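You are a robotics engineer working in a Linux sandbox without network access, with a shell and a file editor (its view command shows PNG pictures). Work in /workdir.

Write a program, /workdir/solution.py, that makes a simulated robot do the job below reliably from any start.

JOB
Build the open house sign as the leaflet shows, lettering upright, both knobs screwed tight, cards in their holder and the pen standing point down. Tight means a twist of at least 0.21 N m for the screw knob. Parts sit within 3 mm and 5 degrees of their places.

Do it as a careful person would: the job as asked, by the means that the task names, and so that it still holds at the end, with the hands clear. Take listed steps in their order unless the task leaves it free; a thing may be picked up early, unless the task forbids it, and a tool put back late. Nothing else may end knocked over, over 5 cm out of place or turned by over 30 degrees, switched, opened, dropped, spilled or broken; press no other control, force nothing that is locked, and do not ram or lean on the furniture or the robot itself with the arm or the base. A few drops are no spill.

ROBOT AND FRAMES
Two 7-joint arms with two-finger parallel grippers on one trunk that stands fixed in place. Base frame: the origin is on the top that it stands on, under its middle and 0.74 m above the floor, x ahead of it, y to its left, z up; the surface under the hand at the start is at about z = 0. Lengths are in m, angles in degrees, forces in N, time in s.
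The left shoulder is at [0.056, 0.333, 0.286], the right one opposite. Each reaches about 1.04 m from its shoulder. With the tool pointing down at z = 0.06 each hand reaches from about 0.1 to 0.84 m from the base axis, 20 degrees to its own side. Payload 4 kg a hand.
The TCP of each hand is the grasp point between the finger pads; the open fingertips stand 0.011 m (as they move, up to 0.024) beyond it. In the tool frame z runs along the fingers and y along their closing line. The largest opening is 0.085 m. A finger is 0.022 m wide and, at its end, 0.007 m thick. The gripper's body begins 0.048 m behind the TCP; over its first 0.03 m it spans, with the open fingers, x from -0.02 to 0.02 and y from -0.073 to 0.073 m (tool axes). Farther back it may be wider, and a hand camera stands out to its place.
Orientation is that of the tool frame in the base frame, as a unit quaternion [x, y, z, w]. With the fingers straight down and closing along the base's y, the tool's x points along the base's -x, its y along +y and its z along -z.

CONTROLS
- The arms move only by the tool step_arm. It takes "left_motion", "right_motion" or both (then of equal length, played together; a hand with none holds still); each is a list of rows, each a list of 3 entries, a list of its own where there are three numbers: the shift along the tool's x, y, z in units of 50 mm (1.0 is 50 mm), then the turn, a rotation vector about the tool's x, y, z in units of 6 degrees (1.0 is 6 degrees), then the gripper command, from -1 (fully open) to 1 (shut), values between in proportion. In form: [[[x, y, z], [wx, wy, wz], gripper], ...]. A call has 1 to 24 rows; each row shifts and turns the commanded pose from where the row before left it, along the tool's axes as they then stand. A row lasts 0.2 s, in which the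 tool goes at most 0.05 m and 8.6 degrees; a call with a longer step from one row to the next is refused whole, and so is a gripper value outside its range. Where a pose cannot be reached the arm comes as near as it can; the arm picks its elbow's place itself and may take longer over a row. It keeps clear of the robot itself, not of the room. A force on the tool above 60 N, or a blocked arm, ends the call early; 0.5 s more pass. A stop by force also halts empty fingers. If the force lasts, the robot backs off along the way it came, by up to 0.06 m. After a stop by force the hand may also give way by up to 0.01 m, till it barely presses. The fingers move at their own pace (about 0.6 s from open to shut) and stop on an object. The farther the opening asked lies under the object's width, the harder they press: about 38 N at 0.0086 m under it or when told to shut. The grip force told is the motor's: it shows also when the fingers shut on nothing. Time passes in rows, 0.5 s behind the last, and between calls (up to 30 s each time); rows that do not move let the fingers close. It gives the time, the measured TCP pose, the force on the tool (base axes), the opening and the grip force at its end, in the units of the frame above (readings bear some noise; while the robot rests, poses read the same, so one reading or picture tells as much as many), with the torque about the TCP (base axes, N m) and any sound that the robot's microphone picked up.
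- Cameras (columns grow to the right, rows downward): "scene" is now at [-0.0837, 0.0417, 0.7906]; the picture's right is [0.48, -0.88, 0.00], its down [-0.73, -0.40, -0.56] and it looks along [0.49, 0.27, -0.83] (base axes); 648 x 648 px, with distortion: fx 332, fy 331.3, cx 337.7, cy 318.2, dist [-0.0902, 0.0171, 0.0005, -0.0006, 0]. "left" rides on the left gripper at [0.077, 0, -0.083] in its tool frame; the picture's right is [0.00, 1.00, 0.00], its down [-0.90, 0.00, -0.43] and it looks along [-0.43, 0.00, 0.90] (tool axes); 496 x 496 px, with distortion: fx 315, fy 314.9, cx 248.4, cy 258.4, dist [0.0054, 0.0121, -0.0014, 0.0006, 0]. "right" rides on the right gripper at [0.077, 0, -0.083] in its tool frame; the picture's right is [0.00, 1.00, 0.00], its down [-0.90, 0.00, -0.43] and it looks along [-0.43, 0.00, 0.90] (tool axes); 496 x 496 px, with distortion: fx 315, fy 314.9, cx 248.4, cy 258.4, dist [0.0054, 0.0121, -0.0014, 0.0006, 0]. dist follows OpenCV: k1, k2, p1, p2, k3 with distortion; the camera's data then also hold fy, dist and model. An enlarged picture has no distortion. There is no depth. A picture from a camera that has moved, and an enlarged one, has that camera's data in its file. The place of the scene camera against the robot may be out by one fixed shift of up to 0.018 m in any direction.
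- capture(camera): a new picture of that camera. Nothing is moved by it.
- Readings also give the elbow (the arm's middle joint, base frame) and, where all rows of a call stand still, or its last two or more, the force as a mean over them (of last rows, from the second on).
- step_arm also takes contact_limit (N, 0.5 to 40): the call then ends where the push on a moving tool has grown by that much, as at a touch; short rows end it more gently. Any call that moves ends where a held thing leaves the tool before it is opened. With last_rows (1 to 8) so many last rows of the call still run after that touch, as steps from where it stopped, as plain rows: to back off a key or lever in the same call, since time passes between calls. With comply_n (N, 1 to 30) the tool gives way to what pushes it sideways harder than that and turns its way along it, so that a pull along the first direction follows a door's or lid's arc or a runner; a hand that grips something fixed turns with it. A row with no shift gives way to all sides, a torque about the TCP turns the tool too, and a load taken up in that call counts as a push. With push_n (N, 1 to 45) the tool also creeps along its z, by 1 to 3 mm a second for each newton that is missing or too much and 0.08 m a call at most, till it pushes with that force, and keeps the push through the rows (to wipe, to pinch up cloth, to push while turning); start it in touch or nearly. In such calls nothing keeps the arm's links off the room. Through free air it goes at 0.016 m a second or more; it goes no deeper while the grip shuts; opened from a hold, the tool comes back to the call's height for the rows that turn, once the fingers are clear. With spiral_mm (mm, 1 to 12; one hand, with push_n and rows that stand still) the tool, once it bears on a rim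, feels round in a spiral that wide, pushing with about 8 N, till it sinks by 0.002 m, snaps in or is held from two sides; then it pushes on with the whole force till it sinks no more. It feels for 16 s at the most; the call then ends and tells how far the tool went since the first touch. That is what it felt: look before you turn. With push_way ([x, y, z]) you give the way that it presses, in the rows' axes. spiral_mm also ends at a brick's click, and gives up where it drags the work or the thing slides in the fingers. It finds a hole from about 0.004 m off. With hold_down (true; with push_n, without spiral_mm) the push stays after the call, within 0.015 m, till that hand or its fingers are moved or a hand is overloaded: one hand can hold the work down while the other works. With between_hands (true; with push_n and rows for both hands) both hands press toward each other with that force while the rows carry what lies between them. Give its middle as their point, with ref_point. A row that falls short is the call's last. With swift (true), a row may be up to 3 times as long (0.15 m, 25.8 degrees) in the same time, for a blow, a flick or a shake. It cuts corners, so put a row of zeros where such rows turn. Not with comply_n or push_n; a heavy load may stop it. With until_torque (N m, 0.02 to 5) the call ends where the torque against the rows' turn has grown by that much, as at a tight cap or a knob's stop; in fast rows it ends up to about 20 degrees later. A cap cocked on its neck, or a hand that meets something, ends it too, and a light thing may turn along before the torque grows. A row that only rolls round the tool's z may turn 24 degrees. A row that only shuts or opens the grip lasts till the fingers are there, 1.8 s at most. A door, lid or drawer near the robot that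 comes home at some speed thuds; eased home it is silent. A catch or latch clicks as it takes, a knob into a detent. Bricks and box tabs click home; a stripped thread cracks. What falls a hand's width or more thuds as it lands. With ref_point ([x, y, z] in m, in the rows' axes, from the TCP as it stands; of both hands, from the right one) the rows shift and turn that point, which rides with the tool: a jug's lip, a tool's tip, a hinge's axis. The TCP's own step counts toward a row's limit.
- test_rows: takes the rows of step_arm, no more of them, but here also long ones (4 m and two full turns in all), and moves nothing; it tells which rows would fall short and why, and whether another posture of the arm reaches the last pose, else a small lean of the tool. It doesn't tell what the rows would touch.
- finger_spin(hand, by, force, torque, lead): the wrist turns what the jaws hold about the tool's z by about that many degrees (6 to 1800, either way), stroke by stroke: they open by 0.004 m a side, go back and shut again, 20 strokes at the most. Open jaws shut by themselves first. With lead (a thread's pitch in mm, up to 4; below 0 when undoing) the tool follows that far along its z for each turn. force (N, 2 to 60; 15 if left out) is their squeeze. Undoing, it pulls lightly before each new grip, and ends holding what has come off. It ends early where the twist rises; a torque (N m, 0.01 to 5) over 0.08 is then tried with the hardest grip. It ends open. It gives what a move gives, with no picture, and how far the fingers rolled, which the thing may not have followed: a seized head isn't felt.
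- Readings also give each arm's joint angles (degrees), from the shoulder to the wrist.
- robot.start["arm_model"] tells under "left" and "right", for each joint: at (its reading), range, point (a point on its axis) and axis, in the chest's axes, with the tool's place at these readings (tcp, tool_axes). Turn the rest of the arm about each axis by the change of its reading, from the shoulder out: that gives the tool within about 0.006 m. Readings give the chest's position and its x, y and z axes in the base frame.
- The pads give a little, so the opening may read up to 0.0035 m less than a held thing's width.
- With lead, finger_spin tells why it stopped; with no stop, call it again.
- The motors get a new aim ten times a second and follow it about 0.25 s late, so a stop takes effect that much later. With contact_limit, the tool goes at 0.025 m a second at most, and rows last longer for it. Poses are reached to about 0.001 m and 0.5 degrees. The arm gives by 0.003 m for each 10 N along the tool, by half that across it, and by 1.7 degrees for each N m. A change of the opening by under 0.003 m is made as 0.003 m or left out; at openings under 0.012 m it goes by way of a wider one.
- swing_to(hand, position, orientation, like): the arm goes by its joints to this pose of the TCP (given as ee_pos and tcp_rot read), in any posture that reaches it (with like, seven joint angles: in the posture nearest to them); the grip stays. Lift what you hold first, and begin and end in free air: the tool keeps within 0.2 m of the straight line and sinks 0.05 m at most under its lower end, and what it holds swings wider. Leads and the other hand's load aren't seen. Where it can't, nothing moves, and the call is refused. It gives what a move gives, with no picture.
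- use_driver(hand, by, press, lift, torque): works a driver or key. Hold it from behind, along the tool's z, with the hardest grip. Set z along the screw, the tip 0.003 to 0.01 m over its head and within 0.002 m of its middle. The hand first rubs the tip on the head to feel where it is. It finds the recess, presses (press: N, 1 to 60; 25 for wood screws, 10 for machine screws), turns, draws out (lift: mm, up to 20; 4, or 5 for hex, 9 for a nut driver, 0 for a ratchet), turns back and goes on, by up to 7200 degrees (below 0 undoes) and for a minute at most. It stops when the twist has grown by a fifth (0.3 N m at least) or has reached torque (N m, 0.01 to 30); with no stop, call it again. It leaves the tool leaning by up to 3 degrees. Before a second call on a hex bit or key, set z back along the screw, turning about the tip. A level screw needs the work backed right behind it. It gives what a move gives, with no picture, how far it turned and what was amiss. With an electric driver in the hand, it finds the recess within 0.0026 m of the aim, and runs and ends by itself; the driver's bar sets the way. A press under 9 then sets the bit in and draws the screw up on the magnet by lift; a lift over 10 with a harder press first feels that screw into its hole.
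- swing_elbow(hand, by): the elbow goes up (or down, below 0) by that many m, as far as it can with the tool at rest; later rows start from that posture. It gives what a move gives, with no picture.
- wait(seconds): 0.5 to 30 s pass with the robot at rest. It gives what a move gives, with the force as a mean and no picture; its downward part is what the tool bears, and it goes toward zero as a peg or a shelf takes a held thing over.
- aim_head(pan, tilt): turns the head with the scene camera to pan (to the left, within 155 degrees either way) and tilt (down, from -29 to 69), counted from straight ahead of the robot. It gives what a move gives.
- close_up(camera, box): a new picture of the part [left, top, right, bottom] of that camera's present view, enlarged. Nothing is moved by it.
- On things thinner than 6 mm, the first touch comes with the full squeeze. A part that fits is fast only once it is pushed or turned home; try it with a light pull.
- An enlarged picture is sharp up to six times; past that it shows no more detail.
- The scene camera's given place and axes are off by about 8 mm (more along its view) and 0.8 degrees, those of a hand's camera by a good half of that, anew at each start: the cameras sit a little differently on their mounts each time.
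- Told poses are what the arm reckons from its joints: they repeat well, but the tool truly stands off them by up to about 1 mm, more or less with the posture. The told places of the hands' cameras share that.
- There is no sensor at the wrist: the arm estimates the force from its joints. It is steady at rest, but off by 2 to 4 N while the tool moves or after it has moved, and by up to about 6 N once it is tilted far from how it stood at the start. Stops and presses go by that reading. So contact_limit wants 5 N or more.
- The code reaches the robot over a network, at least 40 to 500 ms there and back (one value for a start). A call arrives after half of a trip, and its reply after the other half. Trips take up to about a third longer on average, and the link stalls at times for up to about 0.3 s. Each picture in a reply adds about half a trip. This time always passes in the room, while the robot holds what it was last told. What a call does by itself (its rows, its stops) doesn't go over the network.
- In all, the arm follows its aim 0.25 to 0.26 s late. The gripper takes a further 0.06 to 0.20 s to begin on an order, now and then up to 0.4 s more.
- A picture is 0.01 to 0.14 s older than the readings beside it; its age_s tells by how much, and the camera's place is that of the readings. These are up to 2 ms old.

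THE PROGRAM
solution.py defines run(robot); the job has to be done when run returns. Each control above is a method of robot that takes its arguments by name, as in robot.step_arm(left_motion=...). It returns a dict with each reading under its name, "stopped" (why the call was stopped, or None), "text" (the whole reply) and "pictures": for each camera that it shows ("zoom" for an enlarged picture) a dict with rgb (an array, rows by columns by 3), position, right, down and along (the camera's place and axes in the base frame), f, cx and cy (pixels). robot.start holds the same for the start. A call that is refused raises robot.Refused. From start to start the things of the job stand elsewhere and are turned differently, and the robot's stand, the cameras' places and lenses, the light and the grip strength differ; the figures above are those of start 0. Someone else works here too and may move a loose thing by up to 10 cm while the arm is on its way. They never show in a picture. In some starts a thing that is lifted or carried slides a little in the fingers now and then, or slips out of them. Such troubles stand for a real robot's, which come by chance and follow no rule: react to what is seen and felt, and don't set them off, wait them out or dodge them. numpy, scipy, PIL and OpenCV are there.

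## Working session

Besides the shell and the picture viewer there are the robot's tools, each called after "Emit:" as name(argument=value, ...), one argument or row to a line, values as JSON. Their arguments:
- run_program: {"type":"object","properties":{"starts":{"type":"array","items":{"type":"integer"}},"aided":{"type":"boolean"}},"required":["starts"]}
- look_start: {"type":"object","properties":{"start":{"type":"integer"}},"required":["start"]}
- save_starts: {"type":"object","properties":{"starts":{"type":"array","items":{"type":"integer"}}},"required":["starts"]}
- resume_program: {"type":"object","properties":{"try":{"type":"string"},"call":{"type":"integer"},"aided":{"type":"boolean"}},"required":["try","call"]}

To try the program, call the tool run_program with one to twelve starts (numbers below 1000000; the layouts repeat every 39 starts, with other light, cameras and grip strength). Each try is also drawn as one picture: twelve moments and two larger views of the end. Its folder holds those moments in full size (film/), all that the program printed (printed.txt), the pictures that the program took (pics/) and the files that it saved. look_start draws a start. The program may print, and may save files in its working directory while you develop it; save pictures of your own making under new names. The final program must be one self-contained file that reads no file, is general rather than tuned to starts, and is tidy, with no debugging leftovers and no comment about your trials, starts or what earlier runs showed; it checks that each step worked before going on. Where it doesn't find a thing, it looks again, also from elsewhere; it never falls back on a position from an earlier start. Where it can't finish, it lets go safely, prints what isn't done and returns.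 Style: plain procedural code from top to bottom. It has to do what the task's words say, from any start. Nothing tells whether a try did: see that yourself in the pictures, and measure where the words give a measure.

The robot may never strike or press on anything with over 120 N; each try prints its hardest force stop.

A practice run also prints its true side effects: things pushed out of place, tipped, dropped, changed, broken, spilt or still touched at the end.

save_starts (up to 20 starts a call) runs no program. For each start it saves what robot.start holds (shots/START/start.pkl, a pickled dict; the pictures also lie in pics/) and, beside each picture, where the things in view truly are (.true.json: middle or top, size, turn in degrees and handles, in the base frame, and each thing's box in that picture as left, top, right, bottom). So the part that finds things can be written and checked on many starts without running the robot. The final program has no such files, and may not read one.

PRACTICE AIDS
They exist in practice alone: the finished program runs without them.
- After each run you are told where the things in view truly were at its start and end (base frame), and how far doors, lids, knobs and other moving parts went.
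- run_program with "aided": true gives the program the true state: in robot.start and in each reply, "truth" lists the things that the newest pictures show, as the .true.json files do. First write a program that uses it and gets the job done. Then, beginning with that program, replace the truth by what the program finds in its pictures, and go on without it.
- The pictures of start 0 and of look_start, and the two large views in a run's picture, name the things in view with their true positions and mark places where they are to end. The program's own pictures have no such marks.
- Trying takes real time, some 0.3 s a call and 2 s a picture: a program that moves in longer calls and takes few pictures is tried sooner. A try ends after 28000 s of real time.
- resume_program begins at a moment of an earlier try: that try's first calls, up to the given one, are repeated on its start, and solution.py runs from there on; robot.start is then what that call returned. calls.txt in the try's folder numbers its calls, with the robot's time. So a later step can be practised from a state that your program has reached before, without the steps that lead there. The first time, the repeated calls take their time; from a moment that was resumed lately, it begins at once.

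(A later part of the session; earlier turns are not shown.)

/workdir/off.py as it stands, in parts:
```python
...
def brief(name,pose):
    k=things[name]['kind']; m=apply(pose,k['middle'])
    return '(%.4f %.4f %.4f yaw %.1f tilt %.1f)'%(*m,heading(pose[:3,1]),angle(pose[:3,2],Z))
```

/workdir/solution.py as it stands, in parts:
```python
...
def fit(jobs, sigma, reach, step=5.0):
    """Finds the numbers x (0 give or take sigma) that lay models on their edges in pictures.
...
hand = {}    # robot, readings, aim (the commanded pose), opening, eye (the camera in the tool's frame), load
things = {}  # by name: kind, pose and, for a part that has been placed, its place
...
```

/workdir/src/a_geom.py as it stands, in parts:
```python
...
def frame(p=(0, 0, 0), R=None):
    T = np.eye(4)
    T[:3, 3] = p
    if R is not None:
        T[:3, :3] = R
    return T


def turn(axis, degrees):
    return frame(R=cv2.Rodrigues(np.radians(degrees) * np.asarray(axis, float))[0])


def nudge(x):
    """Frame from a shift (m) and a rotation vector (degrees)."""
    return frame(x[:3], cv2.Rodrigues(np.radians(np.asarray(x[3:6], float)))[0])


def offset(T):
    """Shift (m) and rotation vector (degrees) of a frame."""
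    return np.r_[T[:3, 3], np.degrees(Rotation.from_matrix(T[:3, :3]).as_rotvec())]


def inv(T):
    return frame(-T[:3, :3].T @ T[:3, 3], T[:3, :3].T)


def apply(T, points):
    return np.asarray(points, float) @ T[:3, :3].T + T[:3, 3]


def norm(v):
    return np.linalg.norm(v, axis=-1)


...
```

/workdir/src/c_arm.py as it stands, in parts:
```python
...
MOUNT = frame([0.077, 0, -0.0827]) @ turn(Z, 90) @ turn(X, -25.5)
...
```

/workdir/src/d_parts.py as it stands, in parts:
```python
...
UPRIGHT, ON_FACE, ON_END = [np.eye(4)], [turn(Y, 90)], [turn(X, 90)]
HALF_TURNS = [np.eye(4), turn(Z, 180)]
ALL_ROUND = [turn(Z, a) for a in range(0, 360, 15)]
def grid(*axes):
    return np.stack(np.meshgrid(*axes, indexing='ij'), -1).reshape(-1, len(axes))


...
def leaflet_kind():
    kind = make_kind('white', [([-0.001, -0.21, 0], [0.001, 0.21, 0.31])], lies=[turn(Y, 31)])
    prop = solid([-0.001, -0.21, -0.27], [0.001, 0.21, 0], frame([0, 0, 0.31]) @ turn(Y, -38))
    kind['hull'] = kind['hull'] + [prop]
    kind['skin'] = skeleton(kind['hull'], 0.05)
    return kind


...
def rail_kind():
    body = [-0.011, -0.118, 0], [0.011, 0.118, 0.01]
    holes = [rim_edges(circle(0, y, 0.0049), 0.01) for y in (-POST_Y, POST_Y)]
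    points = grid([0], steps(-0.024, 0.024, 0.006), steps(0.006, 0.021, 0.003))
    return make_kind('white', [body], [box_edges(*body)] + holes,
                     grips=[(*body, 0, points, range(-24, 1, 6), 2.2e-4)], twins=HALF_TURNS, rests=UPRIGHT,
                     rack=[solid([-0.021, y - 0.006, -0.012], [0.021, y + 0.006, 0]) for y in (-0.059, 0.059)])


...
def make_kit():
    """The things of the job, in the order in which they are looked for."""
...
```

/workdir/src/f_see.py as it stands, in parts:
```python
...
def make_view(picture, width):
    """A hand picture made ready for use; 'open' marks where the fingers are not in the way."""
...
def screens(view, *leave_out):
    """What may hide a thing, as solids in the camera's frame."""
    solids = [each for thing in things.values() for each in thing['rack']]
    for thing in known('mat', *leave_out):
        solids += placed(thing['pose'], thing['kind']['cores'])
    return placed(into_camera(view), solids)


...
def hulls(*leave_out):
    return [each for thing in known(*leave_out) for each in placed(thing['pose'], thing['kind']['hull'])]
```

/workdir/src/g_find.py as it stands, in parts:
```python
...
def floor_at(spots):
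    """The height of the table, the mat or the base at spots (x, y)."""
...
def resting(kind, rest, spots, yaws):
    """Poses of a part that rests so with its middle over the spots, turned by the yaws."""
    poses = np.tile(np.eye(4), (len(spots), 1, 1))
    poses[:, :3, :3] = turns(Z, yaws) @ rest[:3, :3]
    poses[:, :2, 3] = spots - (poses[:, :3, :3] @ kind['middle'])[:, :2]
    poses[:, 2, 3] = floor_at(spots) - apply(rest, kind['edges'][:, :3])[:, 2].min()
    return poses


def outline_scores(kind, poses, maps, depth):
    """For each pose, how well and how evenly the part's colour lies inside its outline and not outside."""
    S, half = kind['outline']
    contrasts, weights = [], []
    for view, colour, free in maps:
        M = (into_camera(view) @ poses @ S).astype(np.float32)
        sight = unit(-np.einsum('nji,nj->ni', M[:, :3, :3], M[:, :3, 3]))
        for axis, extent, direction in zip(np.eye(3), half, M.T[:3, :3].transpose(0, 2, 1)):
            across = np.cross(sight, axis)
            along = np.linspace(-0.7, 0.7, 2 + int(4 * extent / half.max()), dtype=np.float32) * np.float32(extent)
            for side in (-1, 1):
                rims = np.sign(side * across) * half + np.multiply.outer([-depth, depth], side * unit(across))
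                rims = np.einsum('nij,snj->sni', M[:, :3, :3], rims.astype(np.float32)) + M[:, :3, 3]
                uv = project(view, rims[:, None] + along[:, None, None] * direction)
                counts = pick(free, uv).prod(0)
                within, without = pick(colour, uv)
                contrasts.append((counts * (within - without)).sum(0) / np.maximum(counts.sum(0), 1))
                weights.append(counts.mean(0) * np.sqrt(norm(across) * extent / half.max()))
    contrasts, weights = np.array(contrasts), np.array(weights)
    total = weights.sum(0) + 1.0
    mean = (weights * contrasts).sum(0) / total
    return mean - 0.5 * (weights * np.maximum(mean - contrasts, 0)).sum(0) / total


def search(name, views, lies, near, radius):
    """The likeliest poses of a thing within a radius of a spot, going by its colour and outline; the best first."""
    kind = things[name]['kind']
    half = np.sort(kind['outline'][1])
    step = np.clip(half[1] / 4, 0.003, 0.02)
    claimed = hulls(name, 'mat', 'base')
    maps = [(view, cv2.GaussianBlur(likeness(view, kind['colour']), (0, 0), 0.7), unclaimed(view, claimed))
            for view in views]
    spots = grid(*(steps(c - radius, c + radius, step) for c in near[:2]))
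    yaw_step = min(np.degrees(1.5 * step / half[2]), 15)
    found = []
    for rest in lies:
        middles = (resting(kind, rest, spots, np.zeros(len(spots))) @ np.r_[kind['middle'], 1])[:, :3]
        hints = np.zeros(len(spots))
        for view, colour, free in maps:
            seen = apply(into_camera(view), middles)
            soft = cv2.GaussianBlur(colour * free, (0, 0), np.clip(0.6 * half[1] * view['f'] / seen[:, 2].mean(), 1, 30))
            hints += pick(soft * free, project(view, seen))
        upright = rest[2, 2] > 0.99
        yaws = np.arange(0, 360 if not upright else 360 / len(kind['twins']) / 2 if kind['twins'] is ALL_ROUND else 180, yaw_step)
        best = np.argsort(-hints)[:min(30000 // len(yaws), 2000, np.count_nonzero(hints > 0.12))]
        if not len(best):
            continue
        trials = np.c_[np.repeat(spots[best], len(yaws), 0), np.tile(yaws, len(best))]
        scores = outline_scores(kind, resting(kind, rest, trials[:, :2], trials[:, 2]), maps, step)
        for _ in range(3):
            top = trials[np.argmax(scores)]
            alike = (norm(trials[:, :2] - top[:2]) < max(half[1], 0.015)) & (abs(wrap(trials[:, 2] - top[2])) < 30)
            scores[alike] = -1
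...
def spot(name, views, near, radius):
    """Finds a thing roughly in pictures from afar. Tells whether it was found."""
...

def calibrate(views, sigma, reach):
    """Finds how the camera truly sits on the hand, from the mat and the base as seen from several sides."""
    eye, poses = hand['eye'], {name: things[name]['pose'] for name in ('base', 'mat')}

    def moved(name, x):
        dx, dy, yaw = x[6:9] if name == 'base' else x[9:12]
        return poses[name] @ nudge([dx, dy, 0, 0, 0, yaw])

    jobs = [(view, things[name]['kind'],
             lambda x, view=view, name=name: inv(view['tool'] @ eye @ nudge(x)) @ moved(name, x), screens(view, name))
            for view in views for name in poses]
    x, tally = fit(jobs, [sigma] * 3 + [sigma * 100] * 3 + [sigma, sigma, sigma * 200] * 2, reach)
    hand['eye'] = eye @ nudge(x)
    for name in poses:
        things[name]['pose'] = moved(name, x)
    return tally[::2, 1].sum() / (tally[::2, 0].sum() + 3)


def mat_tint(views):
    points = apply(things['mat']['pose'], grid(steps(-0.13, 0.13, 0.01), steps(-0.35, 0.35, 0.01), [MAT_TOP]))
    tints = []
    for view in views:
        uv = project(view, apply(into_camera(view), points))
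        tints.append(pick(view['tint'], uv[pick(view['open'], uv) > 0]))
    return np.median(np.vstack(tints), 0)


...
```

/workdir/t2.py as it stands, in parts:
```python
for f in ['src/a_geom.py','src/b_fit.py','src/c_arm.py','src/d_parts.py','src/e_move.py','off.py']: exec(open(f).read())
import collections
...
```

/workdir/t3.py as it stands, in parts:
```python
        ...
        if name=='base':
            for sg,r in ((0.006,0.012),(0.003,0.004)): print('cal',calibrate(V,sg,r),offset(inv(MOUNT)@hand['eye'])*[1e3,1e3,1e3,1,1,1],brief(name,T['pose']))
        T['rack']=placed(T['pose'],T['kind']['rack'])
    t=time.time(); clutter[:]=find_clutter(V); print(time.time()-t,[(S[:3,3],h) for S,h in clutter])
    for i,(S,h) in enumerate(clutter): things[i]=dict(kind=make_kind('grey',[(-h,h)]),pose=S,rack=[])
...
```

View /workdir/a.png

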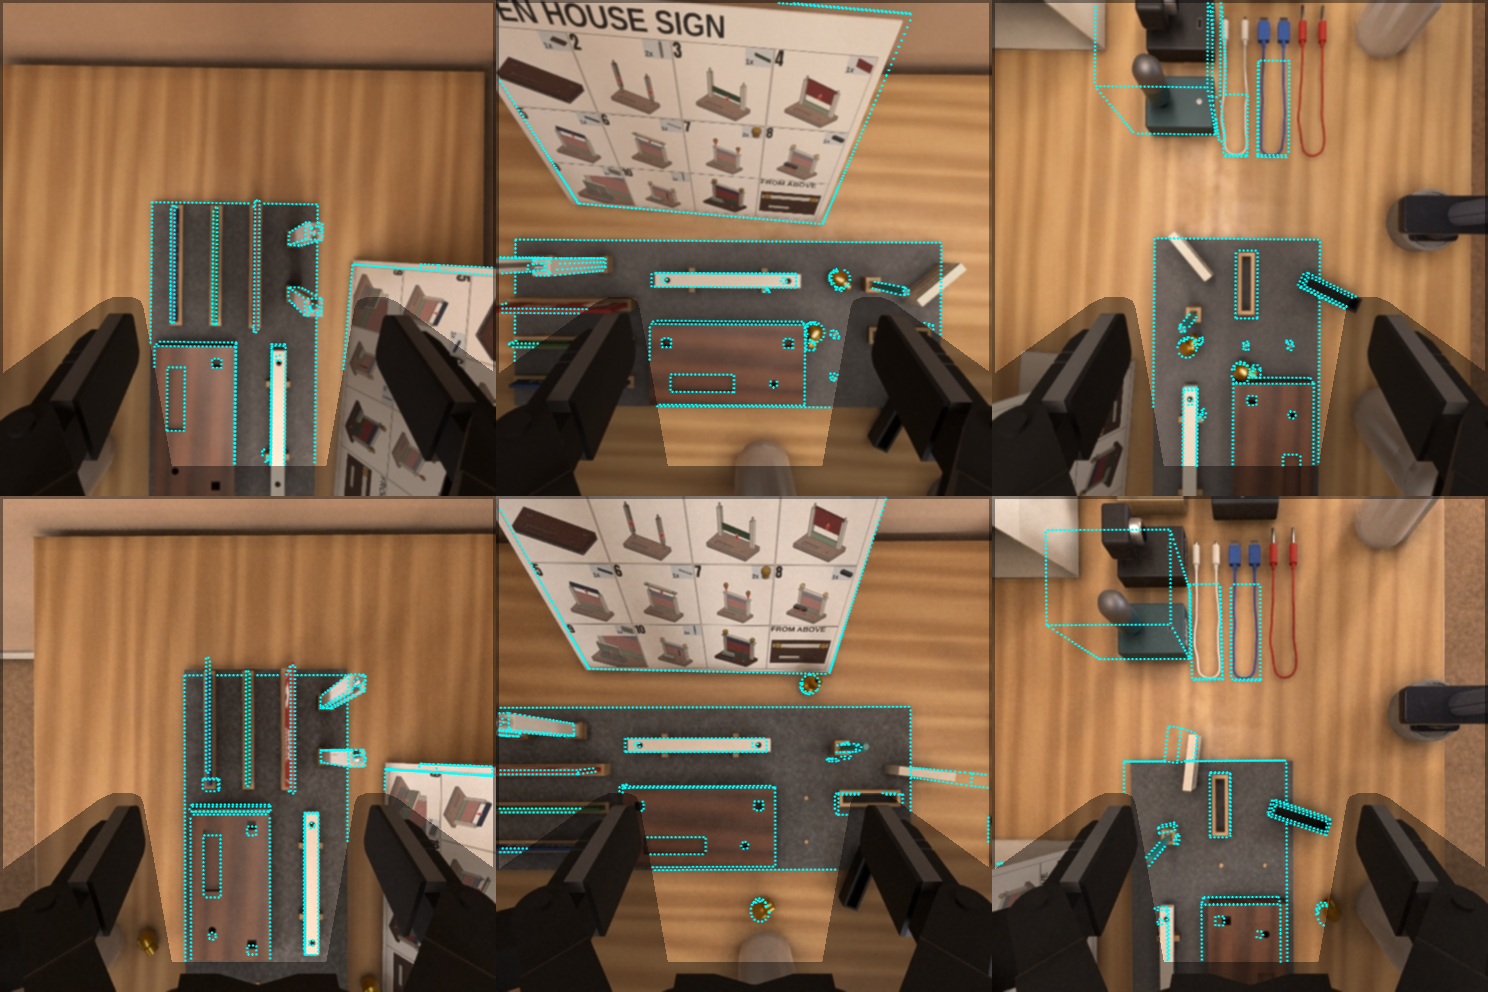

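```bash
cd /workdir && python - <<'E'
s=open('src/g_find.py').read()
s=s.replace("    poses[:, 2, 3] = floor_at(spots) - apply(rest, kind['edges'][:, :3])[:, 2].min()\n","    poses[:, 2, 3] = floor_at(spots) + rest[2, 3] - (kind['edges'][:, :3] @ rest[2, :3]).min()\n")
s=s.replace("    contrasts, weights = [], []\n","    contrasts, shown, lengths = [], [], []\n")
a=s.index("                weights.append(counts.mean(0)"); b=s.index("def search(")
s=s[:a]+'''                shown.append(counts.mean(0))
                lengths.append(np.sqrt(norm(across) * extent))
    contrasts, shown, lengths = np.reshape([contrasts, shown, lengths], (3, len(maps), 6, -1))
    weights = shown * lengths / lengths.sum(1, keepdims=True)
    total = weights.sum((0, 1)) + 0.15
    mean = (weights * contrasts).sum((0, 1)) / total
    uneven = (weights * np.maximum(mean - contrasts, 0)).sum((0, 1)) / total
    return (mean - 0.5 * uneven) * np.minimum(weights.sum(1).max(0) / 0.7, 1)


'''+s[b:]
s=s.replace("    claimed = hulls(name, 'mat', 'base')\n","    claimed = [(S, size + 0.002) for S, size in hulls(name, 'mat', 'base')]\n")
s=s.replace("""        upright = rest[2, 2] > 0.99
        yaws = np.arange(0, 360 if not upright else 360 / len(kind['twins']) / 2 if kind['twins'] is ALL_ROUND else 180, yaw_step)
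""","""        yaws = np.arange(0, 360 if rest[2, 2] < 0.99 else 1 if kind['twins'] is ALL_ROUND else 180, yaw_step)
""")
a=s.index("def calibrate("); b=s.index("def mat_tint")
s=s[:a]+'''def calibrate(views, sigma, reach, shifts=((0, 0, 0),)):
    """Finds how the camera truly sits on the hand, from the mat and the base as seen from several sides."""
    poses = {name: things[name]['pose'] for name in ('base', 'mat')}

    def moved(name, x):
        dx, dy, yaw = x[6:9] if name == 'base' else x[9:12]
        return poses[name] @ nudge([dx, dy, 0, 0, 0, yaw])

    results = []
    for eye in [hand['eye'] @ frame(shift) for shift in shifts]:
        jobs = [(view, things[name]['kind'],
                 lambda x, view=view, name=name: inv(view['tool'] @ eye @ nudge(x)) @ moved(name, x), screens(view, name))
                for view in views for name in poses]
        x, tally = fit(jobs, [sigma] * 3 + [sigma * 100] * 3 + [sigma, sigma, sigma * 200] * 2, reach)
        results.append((tally[:, 1].sum() / (tally[:, 0].sum() + 3), eye @ nudge(x), x))
    share, hand['eye'], x = max(results, key=lambda each: each[0])
    for name in poses:
        things[name]['pose'] = moved(name, x)
    return share


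'''+s[b:]
open('src/g_find.py','w').write(s)
s=open('src/d_parts.py').read()
s=s.replace("twins=HALF_TURNS, rests=UPRIGHT,\n","twins=HALF_TURNS,\n                     lies=[frame(0.012 * Z)] + UPRIGHT, rests=UPRIGHT,\n")
s=s.replace("lies=[turn(Y, 31)]","lies=[turn(Y, 31)], lookalikes=UPRIGHT").replace(", lookalikes=UPRIGHT)",")")
open('src/d_parts.py','w').write(s)
s=open('t3.py').read()
s=s.replace("for sg,r in ((0.006,0.012),(0.003,0.004)): print('cal',calibrate(V,sg,r)","for sg,r,sh in ((0.006,0.01,grid([-.008,0,.008],[-.008,0,.008],[0])),(0.003,0.004,[(0,0,0)])): print('cal',calibrate(V,sg,r,sh)")
s=s.replace("print(time.time()-t,[(S[:3,3],h) for S,h in clutter])","print(len(clutter))")
open('t3.py','w').write(s)
E
python t3.py 008_start39 008_start40
```

```text
mat 0; base 0; leaflet 0; rail 540; first post 184; second post 184; red panel 2142; green strip 2142; blue strip 2142; pen 100; first knob 432; second knob 432; holder 3297; cards 3224; mat True 0.6s [0.6, 0.6, 0.23] (0.3057 0.3878 0.0040 yaw 90.0 tilt 0.0)
base True 0.6s [0.64, 0.64, 0.38] (0.2430 0.3902 0.0210 yaw 89.4 tilt 0.0)
cal 0.9100669601408038 [-2.037  2.287  4.924  0.059  0.233 -0.416] (0.2456 0.3894 0.0210 yaw 89.9 tilt 0.0)
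cal 0.9115061098281562 [-2.497  2.446  4.915  0.076  0.263 -0.453] (0.2456 0.3894 0.0210 yaw 90.0 tilt 0.0)
leaflet True 0.5s [0.64, 0.34, 0.26] (0.5709 0.4328 0.1340 yaw 85.5 tilt 29.9)
rail True 0.8s [0.6, 0.6, 0.49] (0.3809 0.3887 0.0269 yaw -90.1 tilt 0.4)
first post True 0.8s [0.39, 0.38, 0.38] (0.4061 0.6891 0.0983 yaw -91.2 tilt 0.2)
second post True 1.2s [0.33, 0.31, 0.31] (0.4061 0.5998 0.0993 yaw 178.3 tilt 0.1)
red panel True 0.2s [0.67, 0.66, 0.46] (0.3408 0.6501 0.0529 yaw 89.8 tilt 0.5)
green strip True 0.7s [0.63, 0.51, 0.49] (0.2763 0.6443 0.0228 yaw 90.0 tilt 0.1)
blue strip True 0.7s [0.43, 0.41, 0.3] (0.2090 0.6460 0.0233 yaw -89.6 tilt 0.2)
pen True 0.2s [0.35, 0.15, 0.12] (0.3755 0.1543 0.0729 yaw 93.2 tilt 0.1)
first knob True 0.2s [0.48, 0.48, 0.22] (0.2985 0.2485 0.0265 yaw 84.9 tilt 0.0)
second knob True 0.2s [0.48, 0.15, 0.12] (0.3855 0.2078 0.0256 yaw 105.0 tilt 0.0)
holder True 0.7s [0.44, 0.33, 0.29] (0.1506 0.1191 0.0139 yaw 154.5 tilt 0.0)
cards True 0.5s [0.54, 0.31, 0.2] (0.3784 0.0605 0.0343 yaw 129.9 tilt 0.1)
9
mat True 0.6s [0.56, 0.56, 0.2] (0.3500 0.4354 0.0040 yaw 90.3 tilt 0.0)
base True 0.6s [0.62, 0.59, 0.28] (0.3012 0.4338 0.0210 yaw 90.0 tilt 0.0)
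cal 0.6610798416679443 [ 1.821  7.034 -4.017 -0.139 -0.339  0.232] (0.2992 0.4365 0.0210 yaw 90.1 tilt 0.0)
cal 0.660284986224285 [ 2.191  6.849 -4.025 -0.156 -0.367  0.272] (0.2991 0.4365 0.0210 yaw 90.1 tilt 0.0)
leaflet True 0.5s [0.61, 0.41, 0.41] (0.6278 0.4243 0.1337 yaw 88.8 tilt 29.9)
rail True 1.1s [0.31, 0.3, 0.25] (0.4271 0.4365 0.0253 yaw 90.0 tilt 0.1)
first post True 0.7s [0.36, 0.35, 0.35] (0.4517 0.6458 0.0963 yaw -91.4 tilt 0.5)
second post True 0.7s [0.44, 0.44, 0.42] (0.4603 0.7368 0.0970 yaw 89.6 tilt 0.2)
red panel True 0.2s [0.41, 0.4, 0.32] (0.3934 0.6851 0.0523 yaw 90.0 tilt 0.2)
green strip True 1.0s [0.24, 0.24, 0.23] (0.3276 0.6920 0.0249 yaw 90.0 tilt 0.2)
blue strip True 0.6s [0.47, 0.4, 0.36] (0.2634 0.7239 0.0235 yaw 90.0 tilt 0.2)
pen True 0.1s [0.38, 0.12, 0.09] (0.4220 0.2088 0.0720 yaw 93.2 tilt 0.3)
first knob True 0.1s [0.48, 0.18, 0.08] (0.5262 0.2531 0.0187 yaw 105.0 tilt 0.0)
second knob True 0.2s [0.32, 0.29, 0.08] (0.1521 0.3336 0.0190 yaw 90.0 tilt 0.0)
holder True 1.0s [0.32, 0.2, 0.17] (0.2042 0.1778 0.0138 yaw 156.1 tilt 0.1)
cards True 0.5s [0.64, 0.63, 0.42] (0.3816 0.0840 0.0323 yaw -96.7 tilt 0.1)
8
```

View /workdir/a.png

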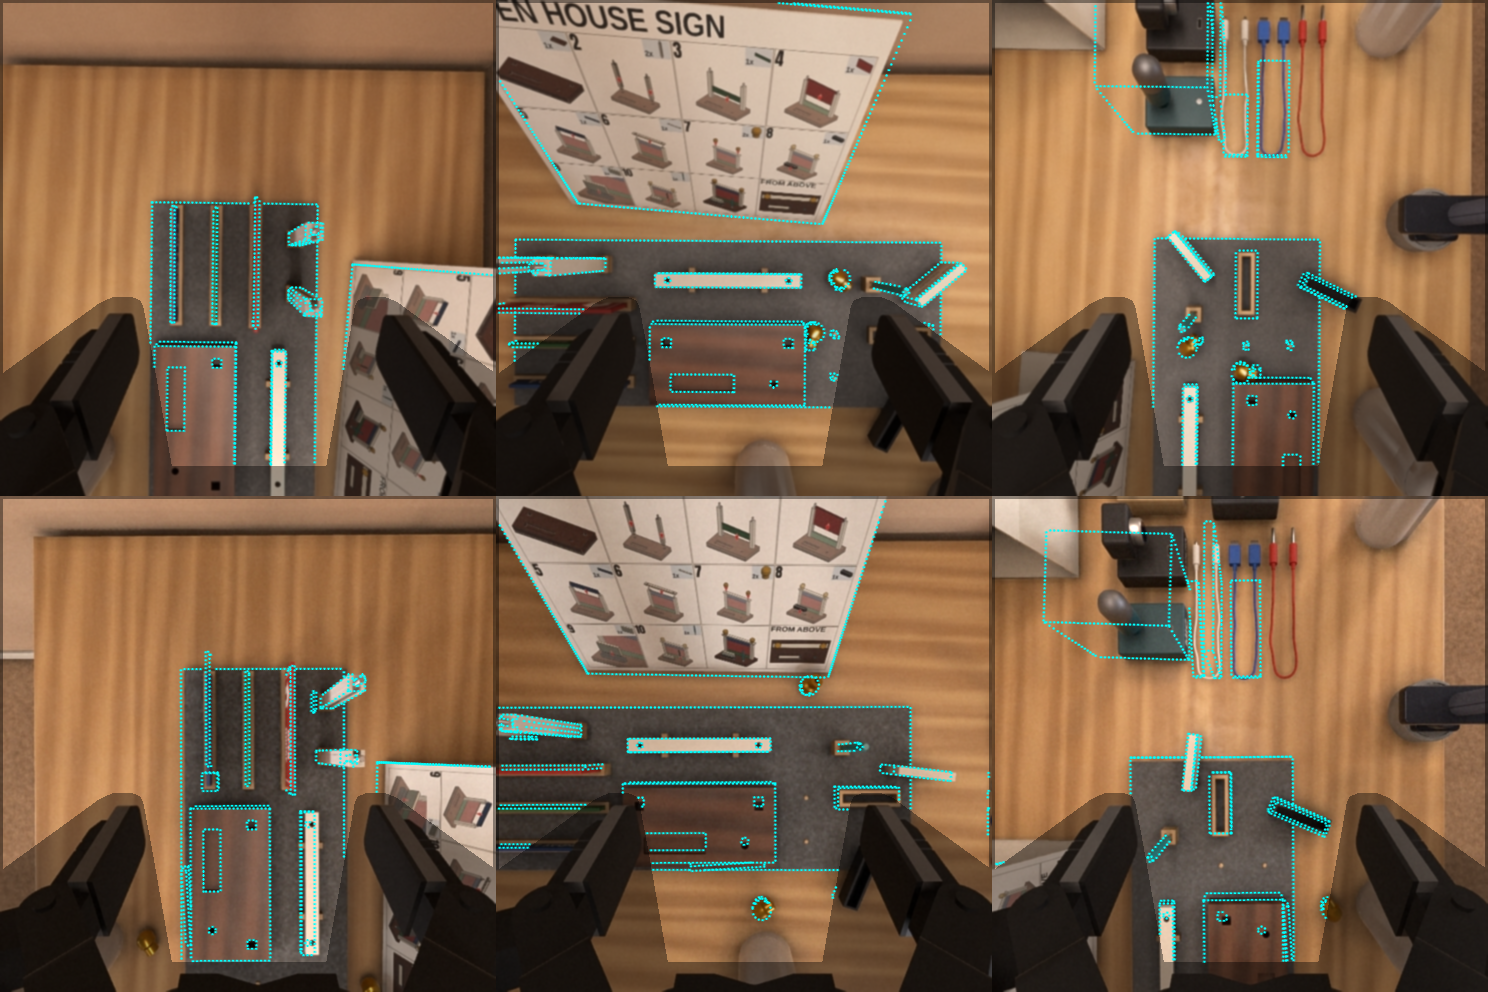

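```bash
cd /workdir && python - <<'E'
s=open('src/g_find.py').read()
a=s.index("def calibrate("); b=s.index("def mat_tint")
s=s[:a]+'''def calibrate(views, names, sigma, reach):
    """Finds how the camera truly sits on the hand, from flat things as seen from several sides."""
    def moved(name, x):
        dx, dy, yaw = x[6:].reshape(-1, 3)[names.index(name)]
        return things[name]['pose'] @ nudge([dx, dy, 0, 0, 0, yaw])

    def placing(view, name):
        return lambda x: inv(view['tool'] @ hand['eye'] @ nudge(x)) @ moved(name, x)

    jobs = [(view, things[name]['kind'], placing(view, name), screens(view, name)) for view in views for name in names]
    x, tally = fit(jobs, [sigma] * 3 + [sigma * 100] * 3 + [sigma, sigma, sigma * 200] * len(names), reach)
    hand['eye'] = hand['eye'] @ nudge(x)
    for name in names:
        things[name]['pose'] = moved(name, x)
    return tally[:, 1].sum() / (tally[:, 0].sum() + 3)


'''+s[b:]
open('src/g_find.py','w').write(s)
E
cat > t4.py <<'E'
exec(open('off.py').read())
KIT=make_kit()
rng=np.random.default_rng(0)
for run_ in sys.argv[1:]:
  L=pickle.load(open(f'runs/{run_}/log.pkl','rb'))
  for k in range(6):
    hand.update(tint=None,eye=MOUNT@nudge(np.r_[rng.normal(size=3)*.004,rng.normal(size=3)*.3]*(k>0)),blur=0.005); clutter.clear()
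    things.update({n:dict(kind=k,pose=None,rack=[]) for n,k in KIT.items()})
    V=[make_view(l['pic'],l['width']) for l in L]
    e=lambda:offset(inv(MOUNT)@hand['eye'])*[1e3,1e3,1e3,1,1,1]
    e0=e()
    spot('mat',V,(0.33,0.36),0.5); hand['tint']=mat_tint(V)
    W=[dict(v,image=v['tint'][...,:1]-v['tint'][...,1:2],faint=0.1) for v in V]
    a=calibrate(W,['mat'],0.007,0.03); e1=e()
    spot('base',V,(0.33,0.36),0.5)
    b=calibrate(V,['mat','base'],0.003,0.005)
    print(e0.round(1),'%.2f'%a,e1.round(1),'%.2f'%b,e().round(2),brief('base',things['base']['pose']))
E
python t4.py 008_start39 008_start40
```

```text
Traceback (most recent call last):
  File "/workdir/t4.py", line 14, in <module>
    a=calibrate(W,['mat'],0.007,0.03); e1=e()
  File "/workdir/src/g_find.py", line 153, in calibrate
    x, tally = fit(jobs, [sigma] * 3 + [sigma * 100] * 3 + [sigma, sigma, sigma * 200] * len(names), reach)
               ~~~^^^^^^^^^^^^^^^^^^^^^^^^^^^^^^^^^^^^^^^^^^^^^^^^^^^^^^^^^^^^^^^^^^^^^^^^^^^^^^^^^^^^^^^^^
  File "/workdir/src/b_fit.py", line 84, in fit
    off, clear = nearest_edges(view, uv, normal, pixels)
                 ~~~~~~~~~~~~~^^^^^^^^^^^^^^^^^^^^^^^^^^
  File "/workdir/src/b_fit.py", line 55, in nearest_edges
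    mid, before, after = slope[:, 1:-1], slope[:, :-2], slope[:, 2:]
                         ~~~~~^^^^^^^^^
IndexError: too many indices for array: array is 1-dimensional, but 2 were indexed
```

```bash
cd /workdir && sed -i "s/image=v\['tint'\]\[...,:1\]-v\['tint'\]\[...,1:2\]/image=v['tint'][...,:2].copy()/" t4.py && python t4.py 008_start39 008_start40
```

```text
[0. 0. 0. 0. 0. 0.] 0.58 [ 0.3  2.2  2.6  0.2  0.1 -0.3] 0.72 [-0.83  2.96  4.77  0.12  0.14 -0.37] (0.2398 0.3893 0.0210 yaw 89.9 tilt 0.0)
[ 5.2  3.8 -2.8 -0.4 -0.2  0. ] 0.57 [ 3.4  2.7  3.   0.2 -0.1 -0. ] 0.72 [ 1.76  3.39  4.81  0.15 -0.05 -0.22] (0.2399 0.3892 0.0210 yaw 90.1 tilt 0.0)
[-9.3 -0.9 -5.  -0.2 -0.2 -0.1] 0.57 [-6.3  1.6  2.2  0.1  0.5 -0.7] 0.92 [-5.48  2.52  4.67  0.09  0.46 -0.67] (0.2456 0.3894 0.0210 yaw 90.1 tilt 0.0)
[ 1.6  4.2 -0.5  0.4 -0.2  0.1] 0.57 [ 2.6  5.3  2.3  0.5 -0.  -0.1] 0.91 [ 0.29  4.72  4.53  0.31  0.07 -0.27] (0.2457 0.3893 0.0210 yaw 89.8 tilt 0.0)
[ 3.6  0.4 -3.  -0.3 -0.1  0.1] 0.57 [ 3.7  2.2  3.   0.2 -0.1 -0.1] 0.90 [ 1.1   2.83  4.93  0.11  0.01 -0.2 ] (0.2457 0.3894 0.0210 yaw 89.7 tilt 0.0)
[-4.  -0.8 -0.6  0.2  0.1  0.1] 0.57 [-2.8  2.   2.2  0.1  0.3 -0.4] 0.91 [-3.18  2.61  4.74  0.1   0.31 -0.49] (0.2456 0.3894 0.0210 yaw 90.0 tilt 0.0)
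[0. 0. 0. 0. 0. 0.] 0.62 [-4.   2.1 -4.9 -0.2 -0.1  0.2] 0.89 [-3.36  2.36 -3.74 -0.27 -0.16  0.21] (0.2956 0.4400 0.0210 yaw 90.1 tilt 0.0)
[ 5.4  3.1  1.1 -0.1  0.4  0.6] 0.60 [ 1.4  1.3 -3.7 -0.3 -0.4  0.9] 0.88 [ 0.46  1.81 -3.47 -0.34 -0.42  0.51] (0.2960 0.4397 0.0210 yaw 89.8 tilt 0.0)
[ 7.2  5.3  1.4 -0.4 -0.   0.2] 0.60 [ 2.5  1.5 -3.7 -0.3 -0.5  0.8] 0.88 [ 1.18  1.99 -3.52 -0.32 -0.49  0.52] (0.2960 0.4397 0.0210 yaw 89.8 tilt 0.0)
[-5.2  1.6  1.7  0.2 -0.4 -0.2] 0.63 [-4.9  3.7 -5.6 -0.1 -0.1 -0. ] 0.90 [-4.15  3.34 -4.03 -0.17 -0.13  0.1 ] (0.2955 0.4400 0.0210 yaw 90.2 tilt 0.0)
[-1.7 -4.7  7.  -0.1  0.1 -0.1] 0.62 [-3.9 -1.3 -4.5 -0.6 -0.1  0.2] 0.89 [-3.29  0.17 -3.44 -0.5  -0.16  0.23] (0.2957 0.4400 0.0210 yaw 90.1 tilt 0.0)
[ 6.3  5.3  2.5 -0.7  0.   0.2] 0.60 [ 2.1  0.3 -3.5 -0.4 -0.5  0.8] 0.87 [ 0.93  1.23 -3.37 -0.39 -0.47  0.51] (0.2960 0.4397 0.0210 yaw 89.8 tilt 0.0)
```

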